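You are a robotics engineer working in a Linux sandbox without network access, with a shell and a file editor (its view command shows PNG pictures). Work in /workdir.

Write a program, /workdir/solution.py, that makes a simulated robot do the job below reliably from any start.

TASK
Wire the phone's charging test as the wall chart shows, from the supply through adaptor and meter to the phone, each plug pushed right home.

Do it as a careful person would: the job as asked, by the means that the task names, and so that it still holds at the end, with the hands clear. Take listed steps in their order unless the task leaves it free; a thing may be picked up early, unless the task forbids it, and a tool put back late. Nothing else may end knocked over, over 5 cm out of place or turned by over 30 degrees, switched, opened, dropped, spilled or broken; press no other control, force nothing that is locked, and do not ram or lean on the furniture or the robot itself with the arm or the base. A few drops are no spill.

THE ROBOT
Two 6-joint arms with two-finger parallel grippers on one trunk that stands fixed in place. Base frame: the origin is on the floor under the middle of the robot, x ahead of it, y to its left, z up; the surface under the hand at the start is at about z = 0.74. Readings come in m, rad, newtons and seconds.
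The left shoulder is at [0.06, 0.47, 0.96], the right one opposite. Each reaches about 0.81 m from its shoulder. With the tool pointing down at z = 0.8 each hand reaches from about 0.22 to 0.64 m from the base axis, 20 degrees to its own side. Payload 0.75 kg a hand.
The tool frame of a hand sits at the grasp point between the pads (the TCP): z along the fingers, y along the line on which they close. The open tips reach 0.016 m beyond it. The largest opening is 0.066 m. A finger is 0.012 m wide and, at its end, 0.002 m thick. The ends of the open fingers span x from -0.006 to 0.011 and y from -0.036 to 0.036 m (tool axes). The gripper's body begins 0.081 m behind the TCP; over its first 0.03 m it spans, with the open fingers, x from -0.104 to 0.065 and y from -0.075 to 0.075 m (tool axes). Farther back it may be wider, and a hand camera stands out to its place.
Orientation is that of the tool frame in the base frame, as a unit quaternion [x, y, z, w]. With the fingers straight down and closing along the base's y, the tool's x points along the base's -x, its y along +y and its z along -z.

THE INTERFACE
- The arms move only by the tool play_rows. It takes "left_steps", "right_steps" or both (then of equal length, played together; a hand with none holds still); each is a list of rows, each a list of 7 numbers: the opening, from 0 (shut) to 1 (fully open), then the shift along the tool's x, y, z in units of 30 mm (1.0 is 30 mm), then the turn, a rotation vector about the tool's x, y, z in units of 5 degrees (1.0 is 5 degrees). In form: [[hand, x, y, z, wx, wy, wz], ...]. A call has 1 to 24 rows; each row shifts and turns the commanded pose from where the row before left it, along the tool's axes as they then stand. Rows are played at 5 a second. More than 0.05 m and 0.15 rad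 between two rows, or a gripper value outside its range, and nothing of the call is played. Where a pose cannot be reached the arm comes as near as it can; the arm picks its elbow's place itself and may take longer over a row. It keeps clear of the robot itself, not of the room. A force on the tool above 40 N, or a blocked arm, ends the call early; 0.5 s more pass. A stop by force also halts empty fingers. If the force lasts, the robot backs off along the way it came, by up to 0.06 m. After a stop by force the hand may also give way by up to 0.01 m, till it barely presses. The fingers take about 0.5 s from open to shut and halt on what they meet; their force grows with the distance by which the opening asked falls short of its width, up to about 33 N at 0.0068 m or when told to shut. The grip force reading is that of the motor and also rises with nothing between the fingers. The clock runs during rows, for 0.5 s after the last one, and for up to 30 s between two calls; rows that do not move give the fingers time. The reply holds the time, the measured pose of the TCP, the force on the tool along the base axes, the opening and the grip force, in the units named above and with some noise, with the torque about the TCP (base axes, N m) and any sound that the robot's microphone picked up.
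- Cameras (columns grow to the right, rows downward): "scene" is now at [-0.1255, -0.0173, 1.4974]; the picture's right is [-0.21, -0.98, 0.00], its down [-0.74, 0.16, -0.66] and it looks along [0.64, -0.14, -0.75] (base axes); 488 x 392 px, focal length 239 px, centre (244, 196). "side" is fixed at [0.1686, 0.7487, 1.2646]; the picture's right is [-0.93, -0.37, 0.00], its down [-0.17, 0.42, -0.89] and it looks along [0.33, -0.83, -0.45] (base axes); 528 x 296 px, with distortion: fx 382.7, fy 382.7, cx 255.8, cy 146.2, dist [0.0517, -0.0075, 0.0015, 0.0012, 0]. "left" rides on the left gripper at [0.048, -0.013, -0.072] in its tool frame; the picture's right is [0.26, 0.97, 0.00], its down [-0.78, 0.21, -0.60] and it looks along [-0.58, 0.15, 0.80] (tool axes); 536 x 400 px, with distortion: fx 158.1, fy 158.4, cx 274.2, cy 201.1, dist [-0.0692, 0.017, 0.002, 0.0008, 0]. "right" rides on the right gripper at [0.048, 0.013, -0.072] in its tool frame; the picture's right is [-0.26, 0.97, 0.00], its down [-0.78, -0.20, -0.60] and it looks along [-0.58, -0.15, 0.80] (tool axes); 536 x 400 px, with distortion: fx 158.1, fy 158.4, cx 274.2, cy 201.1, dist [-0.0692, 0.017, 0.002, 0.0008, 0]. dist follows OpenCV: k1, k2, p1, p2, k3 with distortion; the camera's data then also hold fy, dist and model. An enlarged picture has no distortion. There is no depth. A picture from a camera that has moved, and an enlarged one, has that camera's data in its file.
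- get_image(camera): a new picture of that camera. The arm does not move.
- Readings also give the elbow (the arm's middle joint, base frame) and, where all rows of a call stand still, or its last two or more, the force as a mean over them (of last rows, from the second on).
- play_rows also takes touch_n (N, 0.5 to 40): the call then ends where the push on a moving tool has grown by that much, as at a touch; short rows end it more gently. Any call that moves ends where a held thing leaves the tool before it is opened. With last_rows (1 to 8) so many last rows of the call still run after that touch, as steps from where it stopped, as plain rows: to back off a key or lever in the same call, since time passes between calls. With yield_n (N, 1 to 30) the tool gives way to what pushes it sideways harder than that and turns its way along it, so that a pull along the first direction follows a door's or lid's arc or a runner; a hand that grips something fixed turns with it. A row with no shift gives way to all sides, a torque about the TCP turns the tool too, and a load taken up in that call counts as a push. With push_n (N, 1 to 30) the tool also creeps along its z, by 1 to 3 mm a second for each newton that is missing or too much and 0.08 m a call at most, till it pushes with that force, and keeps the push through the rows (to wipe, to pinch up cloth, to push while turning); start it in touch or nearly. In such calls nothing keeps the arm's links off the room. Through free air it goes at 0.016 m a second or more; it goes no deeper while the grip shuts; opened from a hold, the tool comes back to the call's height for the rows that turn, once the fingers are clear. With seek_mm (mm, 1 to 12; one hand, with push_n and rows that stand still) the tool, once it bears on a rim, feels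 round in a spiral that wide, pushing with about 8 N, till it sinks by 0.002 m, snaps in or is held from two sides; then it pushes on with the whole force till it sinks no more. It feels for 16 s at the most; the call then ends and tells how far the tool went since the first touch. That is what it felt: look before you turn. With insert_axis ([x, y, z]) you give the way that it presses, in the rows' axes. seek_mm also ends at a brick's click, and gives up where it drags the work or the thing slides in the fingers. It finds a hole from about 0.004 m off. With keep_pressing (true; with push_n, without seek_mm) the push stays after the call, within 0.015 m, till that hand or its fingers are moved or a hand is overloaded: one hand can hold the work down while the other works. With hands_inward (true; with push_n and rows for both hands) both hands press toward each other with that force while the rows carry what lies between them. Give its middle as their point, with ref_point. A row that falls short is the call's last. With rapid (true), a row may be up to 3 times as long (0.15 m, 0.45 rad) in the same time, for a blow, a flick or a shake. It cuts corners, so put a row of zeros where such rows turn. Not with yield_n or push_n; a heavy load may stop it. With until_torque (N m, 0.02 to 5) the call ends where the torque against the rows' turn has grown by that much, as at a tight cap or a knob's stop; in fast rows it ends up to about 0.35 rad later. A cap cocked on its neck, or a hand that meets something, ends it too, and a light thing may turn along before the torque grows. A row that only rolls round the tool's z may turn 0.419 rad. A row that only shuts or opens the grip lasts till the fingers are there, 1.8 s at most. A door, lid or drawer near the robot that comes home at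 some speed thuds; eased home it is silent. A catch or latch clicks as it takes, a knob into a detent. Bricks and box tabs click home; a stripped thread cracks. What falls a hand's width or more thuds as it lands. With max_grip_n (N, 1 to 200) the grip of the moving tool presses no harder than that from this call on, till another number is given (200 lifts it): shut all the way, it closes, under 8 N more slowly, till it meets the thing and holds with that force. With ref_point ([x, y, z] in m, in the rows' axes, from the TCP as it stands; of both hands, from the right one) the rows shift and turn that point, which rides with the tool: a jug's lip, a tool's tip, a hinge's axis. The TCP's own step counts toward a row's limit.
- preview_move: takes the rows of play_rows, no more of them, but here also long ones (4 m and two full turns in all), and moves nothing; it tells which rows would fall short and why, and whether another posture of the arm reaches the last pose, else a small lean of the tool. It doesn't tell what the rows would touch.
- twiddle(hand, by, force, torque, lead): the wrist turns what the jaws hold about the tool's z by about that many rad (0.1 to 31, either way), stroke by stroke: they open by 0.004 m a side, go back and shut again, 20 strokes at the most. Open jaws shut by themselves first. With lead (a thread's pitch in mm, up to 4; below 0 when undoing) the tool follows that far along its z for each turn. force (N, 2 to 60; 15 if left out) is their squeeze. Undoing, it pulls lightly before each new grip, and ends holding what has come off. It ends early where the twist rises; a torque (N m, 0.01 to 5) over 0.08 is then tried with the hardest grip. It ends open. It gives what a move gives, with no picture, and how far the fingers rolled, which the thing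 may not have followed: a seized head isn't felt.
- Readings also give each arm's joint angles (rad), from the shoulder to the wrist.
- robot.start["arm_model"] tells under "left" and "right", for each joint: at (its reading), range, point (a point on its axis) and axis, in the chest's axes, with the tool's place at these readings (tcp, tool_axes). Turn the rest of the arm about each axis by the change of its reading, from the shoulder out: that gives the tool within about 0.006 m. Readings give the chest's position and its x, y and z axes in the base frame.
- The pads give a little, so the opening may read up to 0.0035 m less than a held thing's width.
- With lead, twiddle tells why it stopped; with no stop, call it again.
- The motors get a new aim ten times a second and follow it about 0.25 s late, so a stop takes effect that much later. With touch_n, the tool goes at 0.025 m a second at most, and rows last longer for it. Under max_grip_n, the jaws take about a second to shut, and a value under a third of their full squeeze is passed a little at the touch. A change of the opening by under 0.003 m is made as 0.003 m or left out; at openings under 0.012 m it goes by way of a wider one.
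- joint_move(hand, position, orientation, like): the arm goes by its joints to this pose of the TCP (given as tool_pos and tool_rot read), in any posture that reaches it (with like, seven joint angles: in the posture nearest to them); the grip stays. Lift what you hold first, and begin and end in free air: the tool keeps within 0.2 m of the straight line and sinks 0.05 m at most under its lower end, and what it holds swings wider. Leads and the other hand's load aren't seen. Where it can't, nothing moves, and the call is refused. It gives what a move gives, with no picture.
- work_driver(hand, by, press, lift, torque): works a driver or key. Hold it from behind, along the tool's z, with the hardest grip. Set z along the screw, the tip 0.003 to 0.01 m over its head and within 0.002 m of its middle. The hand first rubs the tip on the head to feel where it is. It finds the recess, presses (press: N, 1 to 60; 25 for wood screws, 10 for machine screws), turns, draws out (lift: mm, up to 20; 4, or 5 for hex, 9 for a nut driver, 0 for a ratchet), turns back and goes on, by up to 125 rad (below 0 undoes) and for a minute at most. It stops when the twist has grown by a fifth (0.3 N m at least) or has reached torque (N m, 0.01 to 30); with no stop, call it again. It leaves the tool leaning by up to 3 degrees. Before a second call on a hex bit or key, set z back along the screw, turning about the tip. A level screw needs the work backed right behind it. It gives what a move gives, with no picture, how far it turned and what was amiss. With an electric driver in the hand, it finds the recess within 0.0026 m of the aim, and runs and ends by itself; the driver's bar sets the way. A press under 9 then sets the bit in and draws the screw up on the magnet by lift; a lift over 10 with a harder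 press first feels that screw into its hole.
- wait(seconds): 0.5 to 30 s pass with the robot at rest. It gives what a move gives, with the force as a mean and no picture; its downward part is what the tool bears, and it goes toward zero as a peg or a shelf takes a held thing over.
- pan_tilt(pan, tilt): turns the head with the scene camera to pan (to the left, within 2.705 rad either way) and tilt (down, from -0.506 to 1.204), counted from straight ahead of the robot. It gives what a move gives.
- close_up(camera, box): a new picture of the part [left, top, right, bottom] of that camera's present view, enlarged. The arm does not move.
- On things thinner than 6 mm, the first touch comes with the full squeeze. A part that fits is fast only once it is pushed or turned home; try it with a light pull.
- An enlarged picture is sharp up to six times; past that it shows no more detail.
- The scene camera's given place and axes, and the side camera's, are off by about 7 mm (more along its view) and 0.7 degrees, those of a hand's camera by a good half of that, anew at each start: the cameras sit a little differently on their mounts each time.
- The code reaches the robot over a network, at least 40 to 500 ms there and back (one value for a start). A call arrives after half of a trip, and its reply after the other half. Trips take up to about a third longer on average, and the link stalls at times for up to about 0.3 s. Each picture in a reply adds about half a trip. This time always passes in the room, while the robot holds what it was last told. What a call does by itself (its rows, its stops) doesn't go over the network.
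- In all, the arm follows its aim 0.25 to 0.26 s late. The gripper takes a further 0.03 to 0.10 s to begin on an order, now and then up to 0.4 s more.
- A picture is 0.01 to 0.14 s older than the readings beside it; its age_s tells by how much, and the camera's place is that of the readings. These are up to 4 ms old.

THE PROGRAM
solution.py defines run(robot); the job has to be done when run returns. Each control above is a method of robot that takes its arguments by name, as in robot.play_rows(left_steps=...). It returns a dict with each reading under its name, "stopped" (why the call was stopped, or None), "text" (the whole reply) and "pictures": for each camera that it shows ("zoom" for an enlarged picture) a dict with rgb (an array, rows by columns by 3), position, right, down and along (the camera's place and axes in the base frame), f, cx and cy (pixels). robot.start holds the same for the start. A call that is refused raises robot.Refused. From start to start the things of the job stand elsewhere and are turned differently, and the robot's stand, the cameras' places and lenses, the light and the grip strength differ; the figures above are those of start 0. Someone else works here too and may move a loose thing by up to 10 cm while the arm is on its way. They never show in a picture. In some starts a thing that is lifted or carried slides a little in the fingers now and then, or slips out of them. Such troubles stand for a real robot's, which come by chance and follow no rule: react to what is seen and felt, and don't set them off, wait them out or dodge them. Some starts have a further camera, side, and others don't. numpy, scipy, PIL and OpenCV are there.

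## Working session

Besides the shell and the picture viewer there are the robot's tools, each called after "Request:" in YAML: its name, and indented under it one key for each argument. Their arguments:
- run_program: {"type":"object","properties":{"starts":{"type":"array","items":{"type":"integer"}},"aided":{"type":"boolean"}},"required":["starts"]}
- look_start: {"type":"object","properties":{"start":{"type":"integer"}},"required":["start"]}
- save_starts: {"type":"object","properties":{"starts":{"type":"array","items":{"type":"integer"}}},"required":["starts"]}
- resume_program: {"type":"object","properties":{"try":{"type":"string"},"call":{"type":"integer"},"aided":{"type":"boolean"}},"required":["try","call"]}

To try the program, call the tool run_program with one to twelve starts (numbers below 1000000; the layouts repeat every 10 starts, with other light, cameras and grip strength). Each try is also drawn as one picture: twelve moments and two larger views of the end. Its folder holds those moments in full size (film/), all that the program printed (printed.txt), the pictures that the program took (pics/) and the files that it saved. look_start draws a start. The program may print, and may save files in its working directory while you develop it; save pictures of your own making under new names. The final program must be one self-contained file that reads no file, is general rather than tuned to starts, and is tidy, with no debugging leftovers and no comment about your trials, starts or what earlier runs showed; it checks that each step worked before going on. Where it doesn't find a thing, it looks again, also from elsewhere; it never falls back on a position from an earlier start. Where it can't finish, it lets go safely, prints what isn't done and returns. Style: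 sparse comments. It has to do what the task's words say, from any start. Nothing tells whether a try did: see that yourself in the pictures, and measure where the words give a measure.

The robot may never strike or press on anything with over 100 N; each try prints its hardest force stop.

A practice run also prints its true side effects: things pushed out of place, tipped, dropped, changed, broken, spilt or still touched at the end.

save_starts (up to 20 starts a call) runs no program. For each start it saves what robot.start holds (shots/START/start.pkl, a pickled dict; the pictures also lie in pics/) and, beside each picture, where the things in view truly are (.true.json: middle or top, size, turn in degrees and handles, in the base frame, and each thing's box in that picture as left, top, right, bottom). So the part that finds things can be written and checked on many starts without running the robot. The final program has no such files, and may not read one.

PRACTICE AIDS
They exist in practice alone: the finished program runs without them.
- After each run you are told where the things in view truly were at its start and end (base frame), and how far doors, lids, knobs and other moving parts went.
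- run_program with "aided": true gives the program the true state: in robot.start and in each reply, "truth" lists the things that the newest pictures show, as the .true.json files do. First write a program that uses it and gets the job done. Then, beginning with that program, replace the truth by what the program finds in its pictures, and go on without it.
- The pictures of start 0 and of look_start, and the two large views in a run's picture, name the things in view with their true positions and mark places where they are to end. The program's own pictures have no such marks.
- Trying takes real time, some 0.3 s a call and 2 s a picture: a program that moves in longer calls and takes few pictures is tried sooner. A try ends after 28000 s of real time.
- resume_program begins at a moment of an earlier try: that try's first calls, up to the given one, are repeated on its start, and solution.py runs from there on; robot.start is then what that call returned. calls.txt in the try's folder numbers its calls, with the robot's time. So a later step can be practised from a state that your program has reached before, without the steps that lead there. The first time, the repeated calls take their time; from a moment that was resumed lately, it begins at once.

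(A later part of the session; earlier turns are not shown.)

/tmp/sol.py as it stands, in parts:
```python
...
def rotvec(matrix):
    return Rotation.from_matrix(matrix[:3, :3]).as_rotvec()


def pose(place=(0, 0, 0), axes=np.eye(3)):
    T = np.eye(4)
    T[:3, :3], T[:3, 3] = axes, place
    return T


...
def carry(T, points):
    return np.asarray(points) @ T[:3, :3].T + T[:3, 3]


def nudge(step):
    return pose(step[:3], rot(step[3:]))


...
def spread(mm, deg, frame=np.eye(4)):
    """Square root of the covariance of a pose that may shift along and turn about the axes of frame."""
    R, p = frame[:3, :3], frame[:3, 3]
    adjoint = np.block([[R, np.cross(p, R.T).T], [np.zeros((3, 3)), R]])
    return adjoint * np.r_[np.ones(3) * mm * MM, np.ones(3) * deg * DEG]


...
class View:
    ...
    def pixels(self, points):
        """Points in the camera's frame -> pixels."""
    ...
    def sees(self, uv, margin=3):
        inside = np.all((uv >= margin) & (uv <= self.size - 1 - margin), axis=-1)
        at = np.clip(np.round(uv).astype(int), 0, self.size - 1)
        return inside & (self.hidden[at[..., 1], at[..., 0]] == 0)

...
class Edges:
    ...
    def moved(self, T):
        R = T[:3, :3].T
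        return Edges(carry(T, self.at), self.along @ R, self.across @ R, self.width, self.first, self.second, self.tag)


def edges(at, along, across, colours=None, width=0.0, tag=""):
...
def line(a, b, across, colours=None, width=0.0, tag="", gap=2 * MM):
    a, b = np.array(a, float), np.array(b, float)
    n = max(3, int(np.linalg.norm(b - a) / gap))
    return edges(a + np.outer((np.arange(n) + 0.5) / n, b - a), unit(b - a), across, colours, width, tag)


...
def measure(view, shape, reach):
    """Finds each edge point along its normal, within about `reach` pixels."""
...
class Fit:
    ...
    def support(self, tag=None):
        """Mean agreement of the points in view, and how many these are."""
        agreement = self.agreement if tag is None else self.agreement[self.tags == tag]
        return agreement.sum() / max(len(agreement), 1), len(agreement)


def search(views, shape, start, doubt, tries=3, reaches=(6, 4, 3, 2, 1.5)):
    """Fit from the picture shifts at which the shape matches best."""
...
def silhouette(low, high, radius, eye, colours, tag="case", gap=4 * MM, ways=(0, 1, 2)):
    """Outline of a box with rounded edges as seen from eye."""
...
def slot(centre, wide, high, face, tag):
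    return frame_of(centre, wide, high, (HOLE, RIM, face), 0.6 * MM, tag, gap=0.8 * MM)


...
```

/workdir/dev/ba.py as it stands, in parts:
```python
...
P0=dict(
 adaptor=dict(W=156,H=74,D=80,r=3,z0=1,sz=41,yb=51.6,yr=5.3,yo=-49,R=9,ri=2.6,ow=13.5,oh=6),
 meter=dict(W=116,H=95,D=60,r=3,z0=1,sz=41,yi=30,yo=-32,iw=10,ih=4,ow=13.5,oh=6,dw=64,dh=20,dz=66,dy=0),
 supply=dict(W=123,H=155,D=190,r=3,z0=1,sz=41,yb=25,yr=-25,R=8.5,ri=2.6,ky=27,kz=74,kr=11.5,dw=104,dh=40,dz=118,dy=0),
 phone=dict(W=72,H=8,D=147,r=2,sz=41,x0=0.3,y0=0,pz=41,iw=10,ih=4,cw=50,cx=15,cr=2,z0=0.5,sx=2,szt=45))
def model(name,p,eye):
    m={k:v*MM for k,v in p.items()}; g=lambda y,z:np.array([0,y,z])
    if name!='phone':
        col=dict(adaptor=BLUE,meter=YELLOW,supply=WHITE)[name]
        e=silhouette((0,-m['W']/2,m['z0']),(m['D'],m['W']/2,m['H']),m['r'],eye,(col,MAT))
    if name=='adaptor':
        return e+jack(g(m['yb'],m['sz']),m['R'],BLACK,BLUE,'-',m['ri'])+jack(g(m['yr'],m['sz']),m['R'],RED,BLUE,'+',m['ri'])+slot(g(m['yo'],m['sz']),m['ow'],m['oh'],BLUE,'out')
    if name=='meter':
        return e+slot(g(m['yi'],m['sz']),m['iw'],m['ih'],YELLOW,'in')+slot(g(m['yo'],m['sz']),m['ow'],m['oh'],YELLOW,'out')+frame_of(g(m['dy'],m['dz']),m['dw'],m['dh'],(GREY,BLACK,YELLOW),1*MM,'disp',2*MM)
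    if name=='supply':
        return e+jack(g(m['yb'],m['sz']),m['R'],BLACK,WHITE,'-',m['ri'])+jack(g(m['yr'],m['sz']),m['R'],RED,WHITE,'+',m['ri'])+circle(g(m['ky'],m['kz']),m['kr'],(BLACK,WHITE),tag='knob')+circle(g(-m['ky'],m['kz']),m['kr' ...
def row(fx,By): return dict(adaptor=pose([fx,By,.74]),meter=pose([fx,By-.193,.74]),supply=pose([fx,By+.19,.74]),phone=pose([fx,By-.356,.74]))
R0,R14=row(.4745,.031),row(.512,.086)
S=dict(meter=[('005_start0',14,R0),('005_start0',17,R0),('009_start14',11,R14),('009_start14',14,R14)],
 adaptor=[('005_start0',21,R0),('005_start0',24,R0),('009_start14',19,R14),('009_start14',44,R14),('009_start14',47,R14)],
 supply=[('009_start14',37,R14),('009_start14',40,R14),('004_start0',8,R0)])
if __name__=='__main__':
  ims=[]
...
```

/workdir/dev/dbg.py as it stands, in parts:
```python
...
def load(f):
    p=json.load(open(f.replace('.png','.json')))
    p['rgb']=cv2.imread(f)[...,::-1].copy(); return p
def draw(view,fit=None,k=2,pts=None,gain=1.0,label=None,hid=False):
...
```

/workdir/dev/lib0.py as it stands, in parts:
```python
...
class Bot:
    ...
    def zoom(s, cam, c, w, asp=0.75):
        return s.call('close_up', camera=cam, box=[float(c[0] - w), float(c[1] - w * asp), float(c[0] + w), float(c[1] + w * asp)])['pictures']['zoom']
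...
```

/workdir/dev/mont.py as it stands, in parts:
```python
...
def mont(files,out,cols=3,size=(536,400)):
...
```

View /workdir/pics/a.png

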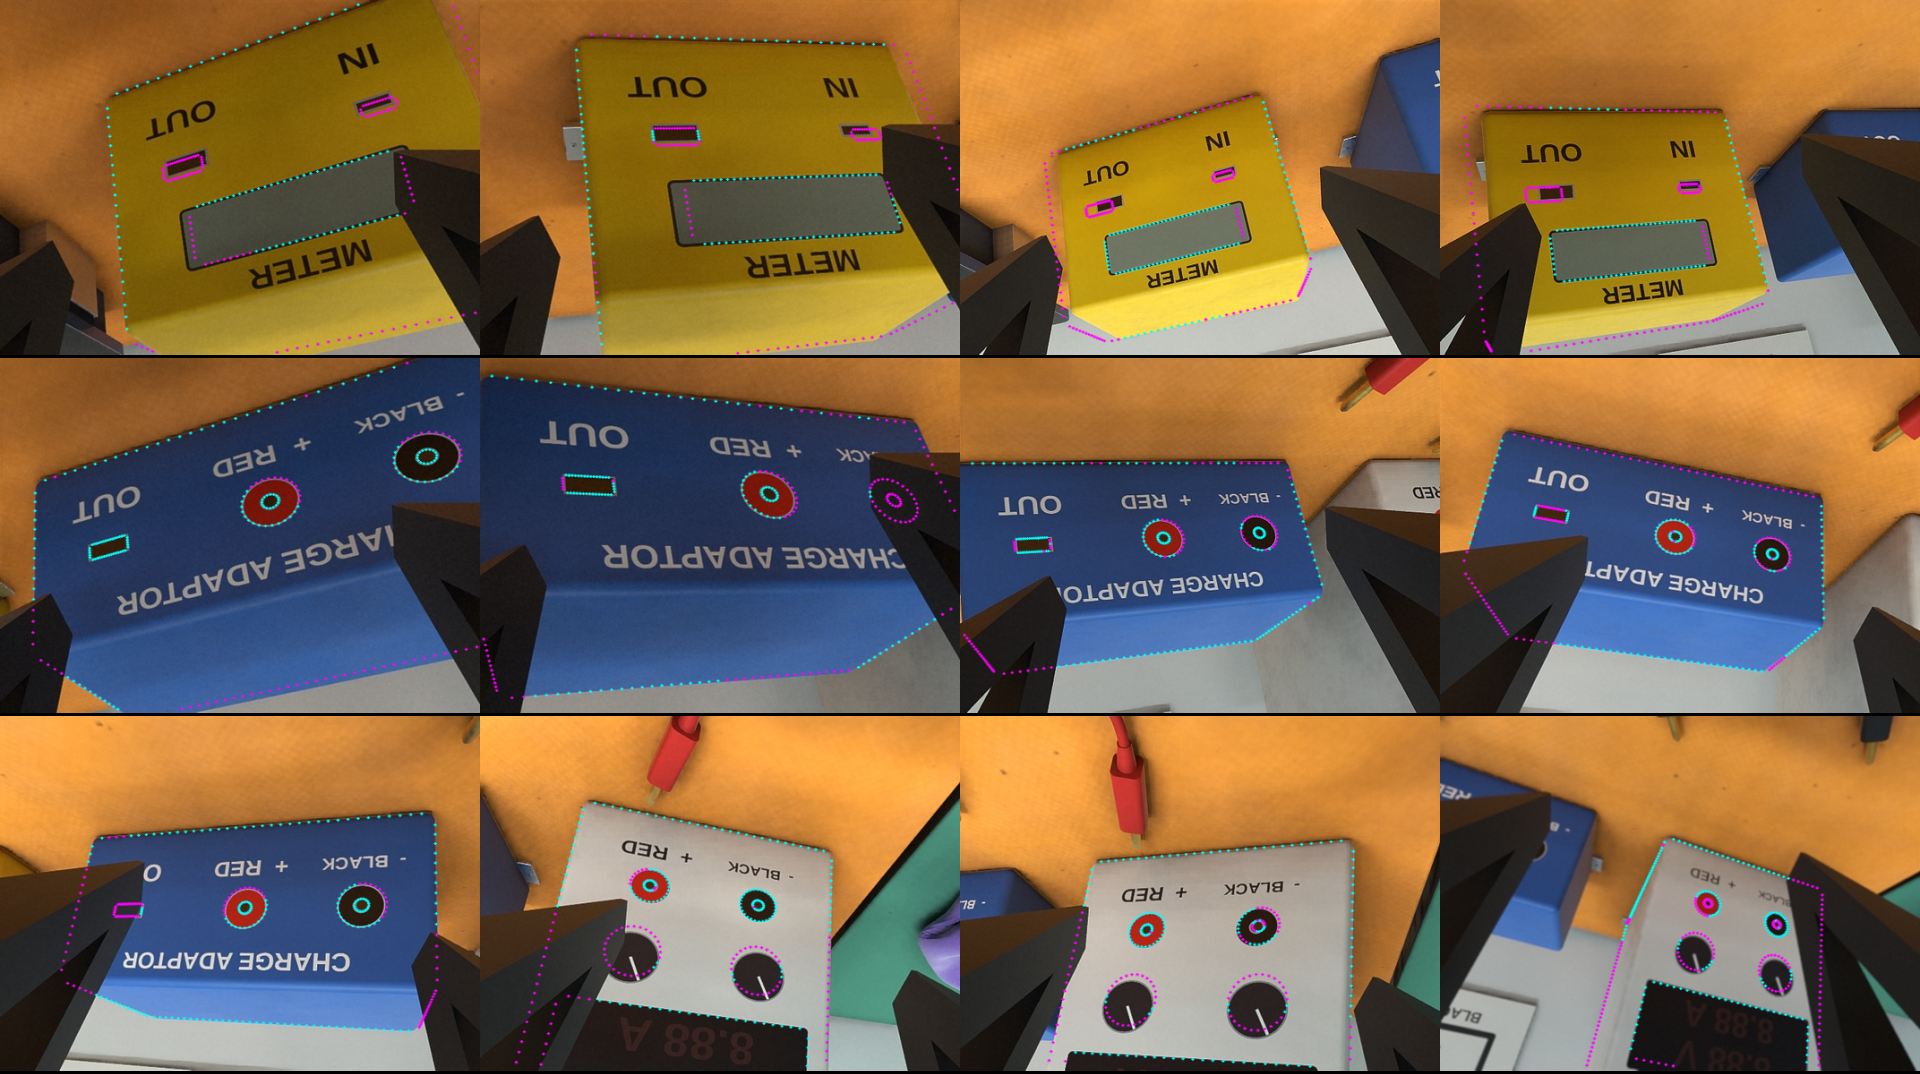

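```bash
cd /workdir; python3 - <<'EOF'
s=open('dev/ba.py').read()
s=s[:s.index("if __name__")]
s=s.replace("W=116,H=95,D=60,r=3,z0=1,sz=41,yi=30,yo=-32,iw=10,ih=4,ow=13.5,oh=6,dw=64,dh=20,dz=66,dy=0","W=114,H=96,D=64,r=3,z0=1,sz=41,yi=31,yo=-31,iw=10,ih=4,ow=13.5,oh=6,dw=70,dh=20,dz=68,dy=0")
s=s.replace("kz=74,kr=11.5","kz=76,kr=11.2")
s=s.replace("phone=dict(W=72,H=8,D=147,r=2,sz=41,x0=0.3,y0=0,pz=41,iw=10,ih=4,cw=50,cx=15,cr=2,z0=0.5,sx=2,szt=45)","phone=dict(W=72,H=8,D=147,r=2,sz=41,x0=0.3,y0=0,pz=41,iw=10,ih=4,cw=54,cx=12,cr=1.5,z0=0.5,sx=1.5,szt=45)")
s=s.replace("def row(","""    FR=(85,88,110); DK=(35,30,32)
    lo,hi=np.array([m['x0'],m['y0']-m['W']/2,m['pz']-m['H']/2]),np.array([m['D'],m['y0']+m['W']/2,m['pz']+m['H']/2])
    e=slot(g(0,m['sz']),m['iw'],m['ih'],FR,'in')
    c=silhouette((m['cx'],m['y0']-m['cw']/2,m['z0']),(0.12,m['y0']+m['cw']/2,0.034),m['cr'],eye,(DK,MAT),'stand',2*MM)
    e=e+c[(c.at[:,0]<m['cx']+0.004)&(c.at[:,2]<0.025)]
    c=silhouette(lo,hi,m['r'],eye,((60,58,68),MAT),'case',3*MM)
    side=np.abs(c.along[:,0])>0.5; end=np.abs(c.along[:,1])>0.5
    e=e+c[side&(((c.at[:,0]>0.012)&(c.at[:,0]<0.04))|((c.at[:,0]>0.105)&(c.at[:,0]<0.135)))]+c[end&(c.at[:,0]>0.1)&(np.abs(c.at[:,1])<0.024)]
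    e=e+line((m['sx'],-0.024,m['szt']),(m['sx'],0.024,m['szt']),X,(FR,(150,150,155),(35,38,36)),0.6*MM,'glass')
    return e
def row(""")
s+='''
S['phone']=[('005_start0',i,R0) for i in (5,6,9,10)]+[('009_start14',i,R14) for i in (4,8)]
B=[(.542,.029),(.581,-.0165),(.5845,.199),(.599,.0846),(.574,.086),(.607,.0767),(.541,.126),(.590,.184),(.591,-.017),(.596,.1805)]
def adjust(name,items,p,reaches,fixed=()):
    keys=[k for k in p if k not in fixed]; p=dict(p); p0=dict(p)
    n=len(keys); st=np.zeros((len(items),8))
    for it,I in enumerate(items): st[it,:len(I['s'])]=I['s']
    for reach in reaches:
        meas=[]
        for it,I in enumerate(items):
            k=I['L'].shape[1]; v=I['v']
            T=I['T']@nudge(I['L']@st[it,:k]); eye=inv(T)[:3,3]; e=model(name,p,eye); keep=v.sees(v.pixels(carry(T,e.at)))
            uv,nr,q=measure(v,e[keep].moved(T),reach*I['k'])
            res=lambda T,at:np.sum((v.pixels(carry(T,at))-uv)*nr,1)
            r=res(T,e.at[keep]); J=np.zeros((len(r),n+8*len(items)))
            for a,key in enumerate(keys):
                for eps in (1e-4,-1e-4):
                    e2=model(name,{**p,key:p[key]+eps},eye)
                    if len(e2)==len(e): J[:,a]=(res(T,e2.at[keep])-r)/eps; break
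            for a in range(k):
                d=st[it,:k].copy(); d[a]+=1e-3; J[:,n+8*it+a]=(res(I['T']@nudge(I['L']@d),e.at[keep])-r)/1e-3
            meas.append((r,J,q,np.full(len(r),reach*I['k'])))
        r,J,q,rc=[np.concatenate(x) for x in zip(*meas)]
        x0=np.r_[[p[k]-p0[k] for k in keys],st.ravel()]; pri=np.r_[np.full(n,1/3.0**2),np.ones(st.size)]; dx=np.zeros(len(x0))
        for _ in range(8):
            m=r+J@dx; w=q/(1+(m/(0.6*rc))**2)**2/np.maximum(1,0.5*rc)**2
            H=J.T@(w[:,None]*J)+np.diag(pri); dx-=np.linalg.solve(H,J.T@(w*m)+pri*(x0+dx))
        for a,key in enumerate(keys): p[key]+=dx[a]
        st+=dx[n:].reshape(st.shape)
    sd=np.sqrt(np.diag(np.linalg.inv(H)))
    print(name,' '.join(f'{k}={p[k]:.2f}({sd[a]:.2f})' for a,k in enumerate(keys)),'rms',np.sqrt(np.sum(w*m*m)/w.sum()))
    for it,I in enumerate(items): I['s']=st[it,:I['L'].shape[1]]
    return p
if __name__=='__main__':
  out={}
  for name in sys.argv[1:]:
    p=P0[name]; items=[]
    sh=lambda T:model(name,p,inv(T)[:3,3])
    for d,i,R in S[name]:
        v=View(load(f'runs/{d}/pics/{i:03d}_zoom.png')); T=inv(v.pose)@R[name]; L=spread(8,3,inv(T))
        f=search([v],sh,T,L,5,(16,10,6,4,3)); items.append(dict(v=v,T=T,L=L,s=f.state,k=1))
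    for s,(bx,by) in enumerate(B):
        fs=sorted(glob.glob(f'runs/003_start{s}/pics/*zoom.png')); v=View(load(fs[1 if name in('adaptor','supply') else 2]))
        T=inv(v.pose)@row(bx-0.06,by)[name]; L=np.hstack([spread((4,4,7),0.45,inv(T)),spread(25,0)[:,:2]])
        f=search([v],sh,T,L,5,(6,4,3)); items.append(dict(v=v,T=T,L=L,s=f.state,k=0.7))
    p=adjust(name,items,p,(10,8,6,5,4,3,3,2,2,1.5,1.5),fixed=('z0',))
    ims=[]; places=[]
    for I in items:
        f=Fit([I['v']],sh,I['T'],I['L'],(2,1.5),I['s']); ims.append(draw(I['v'],f,1,label='%.2f'%f.support()[0]))
        if I['k']==1:
            E=I['v'].pose@f.pose; print('   ',E[:3,3],rotvec(E)/DEG)
    mont(ims[:8],f'pics/ba_{name}.png',4,(480,358))
    pickle.dump(p,open(f'dev/{name}.pkl','wb'))
'''
open('dev/ba.py','w').write(s)
EOF
python3 dev/ba.py adaptor meter > /tmp/o1 2>&1 & python3 dev/ba.py supply phone; wait; cat /tmp/o1; python3 -c "
import cv2,numpy as np
cv2.imwrite('/workdir/pics/a.png',np.vstack([cv2.imread(f'/workdir/pics/ba_{n}.png')[:358*k] for n,k in (('meter',1),('supply',1),('phone',2))]))"
```

```text
supply W=125.81(0.35) H=155.07(2.96) D=198.54(0.75) r=4.06(0.39) sz=42.31(0.24) yb=24.95(0.09) yr=-24.87(0.09) R=8.11(0.04) ri=2.74(0.06) ky=27.90(0.08) kz=78.28(0.28) kr=11.24(0.04) dw=103.19(0.33) dh=45.16(0.14) dz=122.04(0.34) dy=-0.02(0.10) rms 0.16467995146859207
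    [0.514  0.2656 0.7414] [-3.3116  0.7951  1.2403]
    [0.5242 0.2712 0.7496] [-3.0967 -0.7286  1.9957]
    [0.4916 0.2157 0.7529] [ 4.8547 -1.3204 -4.452 ]
phone W=71.50(0.64) H=3.88(2.08) D=151.72(0.99) r=2.61(1.78) sz=41.50(0.64) x0=0.30(3.00) y0=0.42(0.14) pz=49.85(0.70) iw=10.29(0.14) ih=4.02(0.10) cw=57.48(0.48) cx=8.76(1.21) cr=1.92(2.11) sx=0.45(0.43) szt=46.11(0.74) rms 0.21436060021226383
    [ 0.4684 -0.3201  0.7392] [-1.1118 -0.8199  3.4282]
    [ 0.4728 -0.3207  0.7389] [-2.089  -5.8573  2.2495]
    [ 0.4601 -0.3258  0.7331] [-3.7064  0.7063  0.8453]
    [ 0.4706 -0.3327  0.7226] [-3.1605  2.6752  1.6   ]
    [ 0.5266 -0.2925  0.7339] [-1.667   1.8288  0.3465]
    [ 0.5312 -0.2917  0.7358] [-2.2921  0.7413 -2.2898]
adaptor W=158.75(0.47) H=76.53(0.33) D=89.11(0.39) r=4.03(0.37) sz=42.33(0.22) yb=51.87(0.18) yr=4.96(0.10) yo=-50.04(0.18) R=8.68(0.04) ri=2.76(0.04) ow=13.77(0.11) oh=6.14(0.09) rms 0.1795166767036092
    [0.4707 0.0372 0.7425] [-0.8927 -2.4361  2.0527]
    [0.4651 0.0335 0.7392] [-1.0257 -2.0388  2.5254]
    [0.528  0.0696 0.7322] [-1.6711  1.0263  0.7588]
    [0.5123 0.0751 0.7404] [-3.2121  1.6015  0.7923]
    [0.5167 0.0788 0.7447] [-3.1013  1.45    1.3303]
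meter W=114.20(0.36) H=97.49(0.38) D=68.17(0.40) r=4.39(0.34) sz=44.14(0.23) yi=29.78(0.15) yo=-29.77(0.12) iw=10.23(0.19) ih=4.38(0.12) ow=13.96(0.14) oh=6.48(0.10) dw=68.27(0.23) dh=20.92(0.07) dz=72.27(0.27) dy=-0.11(0.08) rms 0.22742150038834924
    [ 0.4675 -0.1552  0.7402] [-0.8937 -1.8365  3.289 ]
    [ 0.4628 -0.1603  0.7382] [-0.9846 -1.4834  3.3166]
    [ 0.5239 -0.1273  0.7312] [-1.699   0.9715  0.4066]
    [ 0.5296 -0.1279  0.7341] [-1.3695 -0.3116  0.1917]
```

View /workdir/pics/a.png

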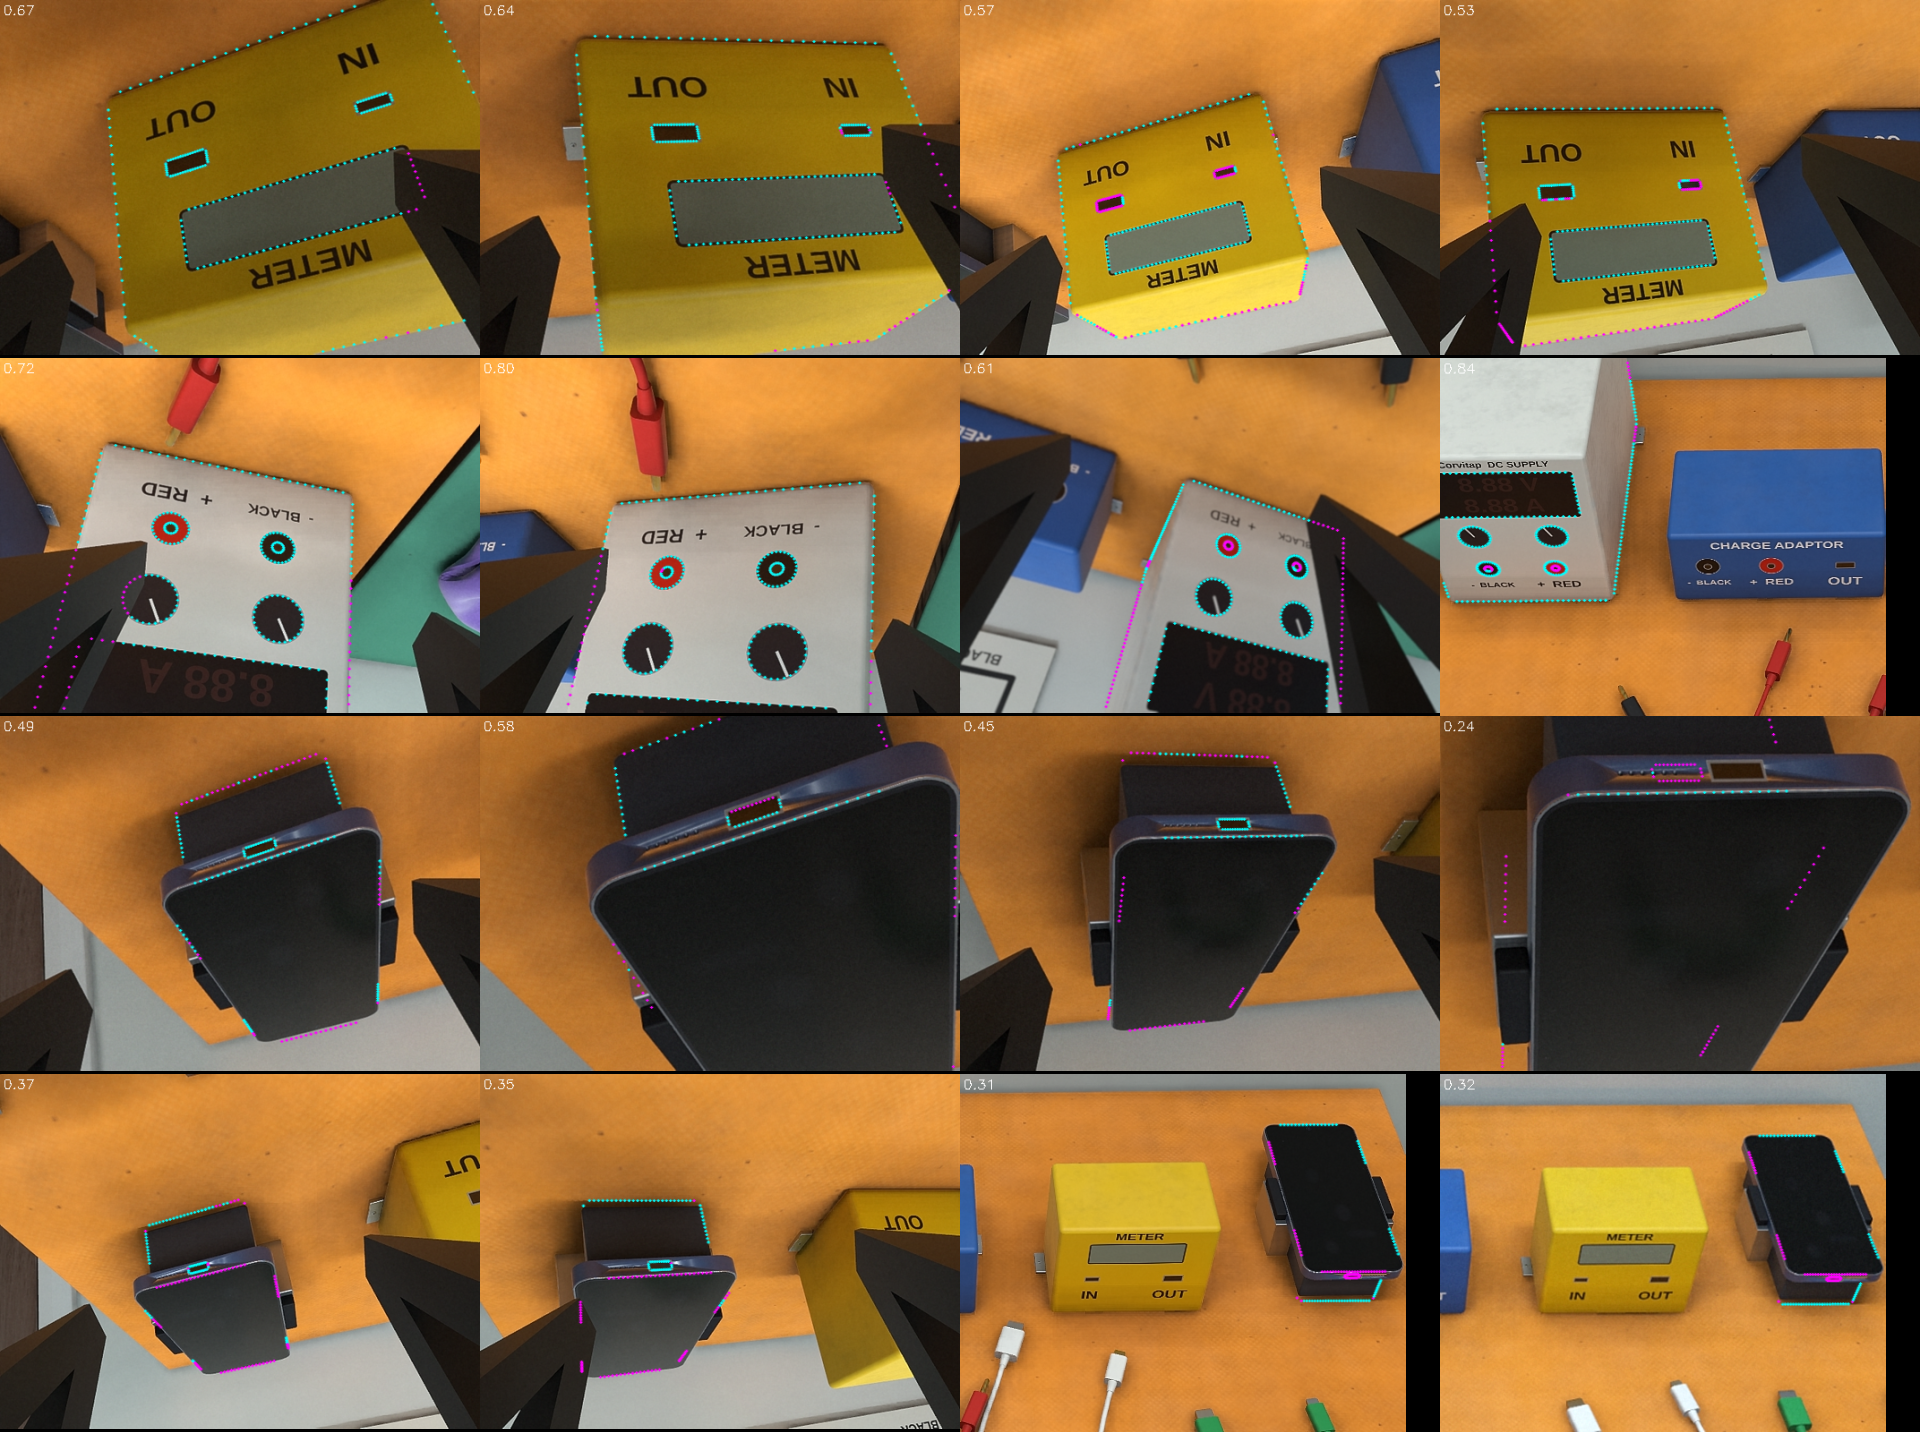

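```bash
cd /workdir; python3 - <<'EOF'
import pickle
s=open('dev/ba.py').read()
s=s.replace("""m['r'],eye,(col,MAT))
""","""m['r'],eye,(col,MAT))
        foot=e.at[:,2]<0.005
        e=e[~foot]+edges(e.at[foot],e.along[foot],e.across[foot],(col,(60,34,12)) if name!='adaptor' else (col,(90,52,18)),tag='foot')
""")
s=s.replace("(DK,MAT),'stand'","((38,32,36),(80,42,14)),'stand'")
s=s.replace("phone=dict(W=72,H=8,D=147,r=2,sz=41,x0=0.3,y0=0,pz=41,iw=10,ih=4,cw=54,cx=12,cr=1.5,z0=0.5,sx=1.5,szt=45)","phone=dict(W=72,H=8,D=148,r=2,sz=42.3,x0=0.3,y0=0,pz=42.3,iw=10.3,ih=4.2,cw=56,cx=12,cr=1.5,z0=0.3,sx=0.8,szt=46.3)")
s=s.replace("p=P0[name]; items=[]","p=P0[name] if name=='phone' else pickle.load(open(f'dev/{name}.pkl','rb')); items=[]")
s=s.replace("fixed=('z0',))","fixed=('z0',) if name!='phone' else ('z0','H','pz','r','x0','y0','sz','cr'))")
s=s.replace("R0,R14=row(.4745,.031),row(.512,.086)","R0,R14=row(.470,.033),row(.522,.075)")
s=s.replace("f=search([v],sh,T,L,5,(16,10,6,4,3))","f=search([v],sh,T,L,10,(12,8,6,4,3))")
s=s.replace("adjust(name,items,p,(10,8,6,5,4,3,3,2,2,1.5,1.5)","adjust(name,items,p,(6,5,4,3,3,2,2,1.5,1.5)")
open('dev/ba.py','w').write(s)
EOF
python3 dev/ba.py adaptor meter > /tmp/o1 2>&1 & python3 dev/ba.py supply phone; wait; cat /tmp/o1; cp pics/ba_phone.png pics/a.png
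```

```text
supply W=126.19(0.36) H=155.13(2.97) D=199.62(0.78) r=4.32(0.41) sz=42.36(0.25) yb=24.99(0.09) yr=-24.93(0.09) R=8.13(0.04) ri=2.75(0.06) ky=27.96(0.08) kz=78.39(0.29) kr=11.27(0.04) dw=103.42(0.33) dh=45.24(0.14) dz=122.23(0.34) dy=0.00(0.10) rms 0.16913243967126707
    [0.5142 0.2656 0.7411] [-3.3054  0.918   1.2542]
    [0.5244 0.2711 0.7494] [-3.0966 -0.5774  1.9857]
    [0.4922 0.216  0.7526] [ 4.893  -1.3501 -4.4334]
phone W=71.46(0.28) D=159.19(0.71) iw=9.74(0.11) ih=4.05(0.07) cw=57.81(0.22) cx=14.60(0.16) sx=4.61(0.62) szt=42.83(0.56) rms 0.19485078220017663
    [ 0.4634 -0.32    0.7434] [-1.1646 -1.45    3.461 ]
    [ 0.4629 -0.32    0.7437] [-1.1845 -1.7237  3.314 ]
    [ 0.4539 -0.3278  0.7393] [-1.8039 -0.4866  3.0087]
    [ 0.4569 -0.324   0.7358] [-1.8549 -0.0554  2.9623]
    [ 0.5199 -0.2913  0.7393] [-1.1455  1.9335  0.2552]
    [ 0.5232 -0.2926  0.7413] [-1.348   0.7334 -0.5174]
adaptor W=159.00(0.47) H=76.83(0.33) D=89.18(0.38) r=4.58(0.37) sz=42.52(0.21) yb=51.81(0.17) yr=5.01(0.09) yo=-49.83(0.18) R=8.63(0.04) ri=2.76(0.04) ow=13.71(0.11) oh=6.11(0.09) rms 0.16784596599808624
    [0.47   0.0372 0.7427] [-0.7439 -2.1929  2.2588]
    [0.4642 0.033  0.7395] [-1.1442 -1.8067  2.5254]
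    [0.5277 0.0695 0.7321] [-1.6451  1.1119  0.8346]
    [0.5123 0.075  0.7403] [-3.1662  1.6023  0.876 ]
    [0.5165 0.0788 0.7446] [-3.1466  1.5301  1.3745]
meter W=114.19(0.36) H=95.85(0.38) D=68.43(0.43) r=4.85(0.35) sz=42.36(0.23) yi=29.67(0.15) yo=-29.72(0.12) iw=10.18(0.18) ih=4.34(0.12) ow=13.87(0.13) oh=6.43(0.10) dw=68.20(0.23) dh=20.81(0.08) dz=70.29(0.27) dy=-0.12(0.08) rms 0.22279601900289922
    [ 0.4667 -0.1553  0.7423] [-0.9197 -1.4131  3.2562]
    [ 0.462  -0.1604  0.7403] [-1.0626 -1.0491  3.2415]
    [ 0.5236 -0.1273  0.7333] [-1.7229  1.1719  0.377 ]
    [ 0.5288 -0.128   0.7362] [-1.3977  0.0184  0.1295]
```

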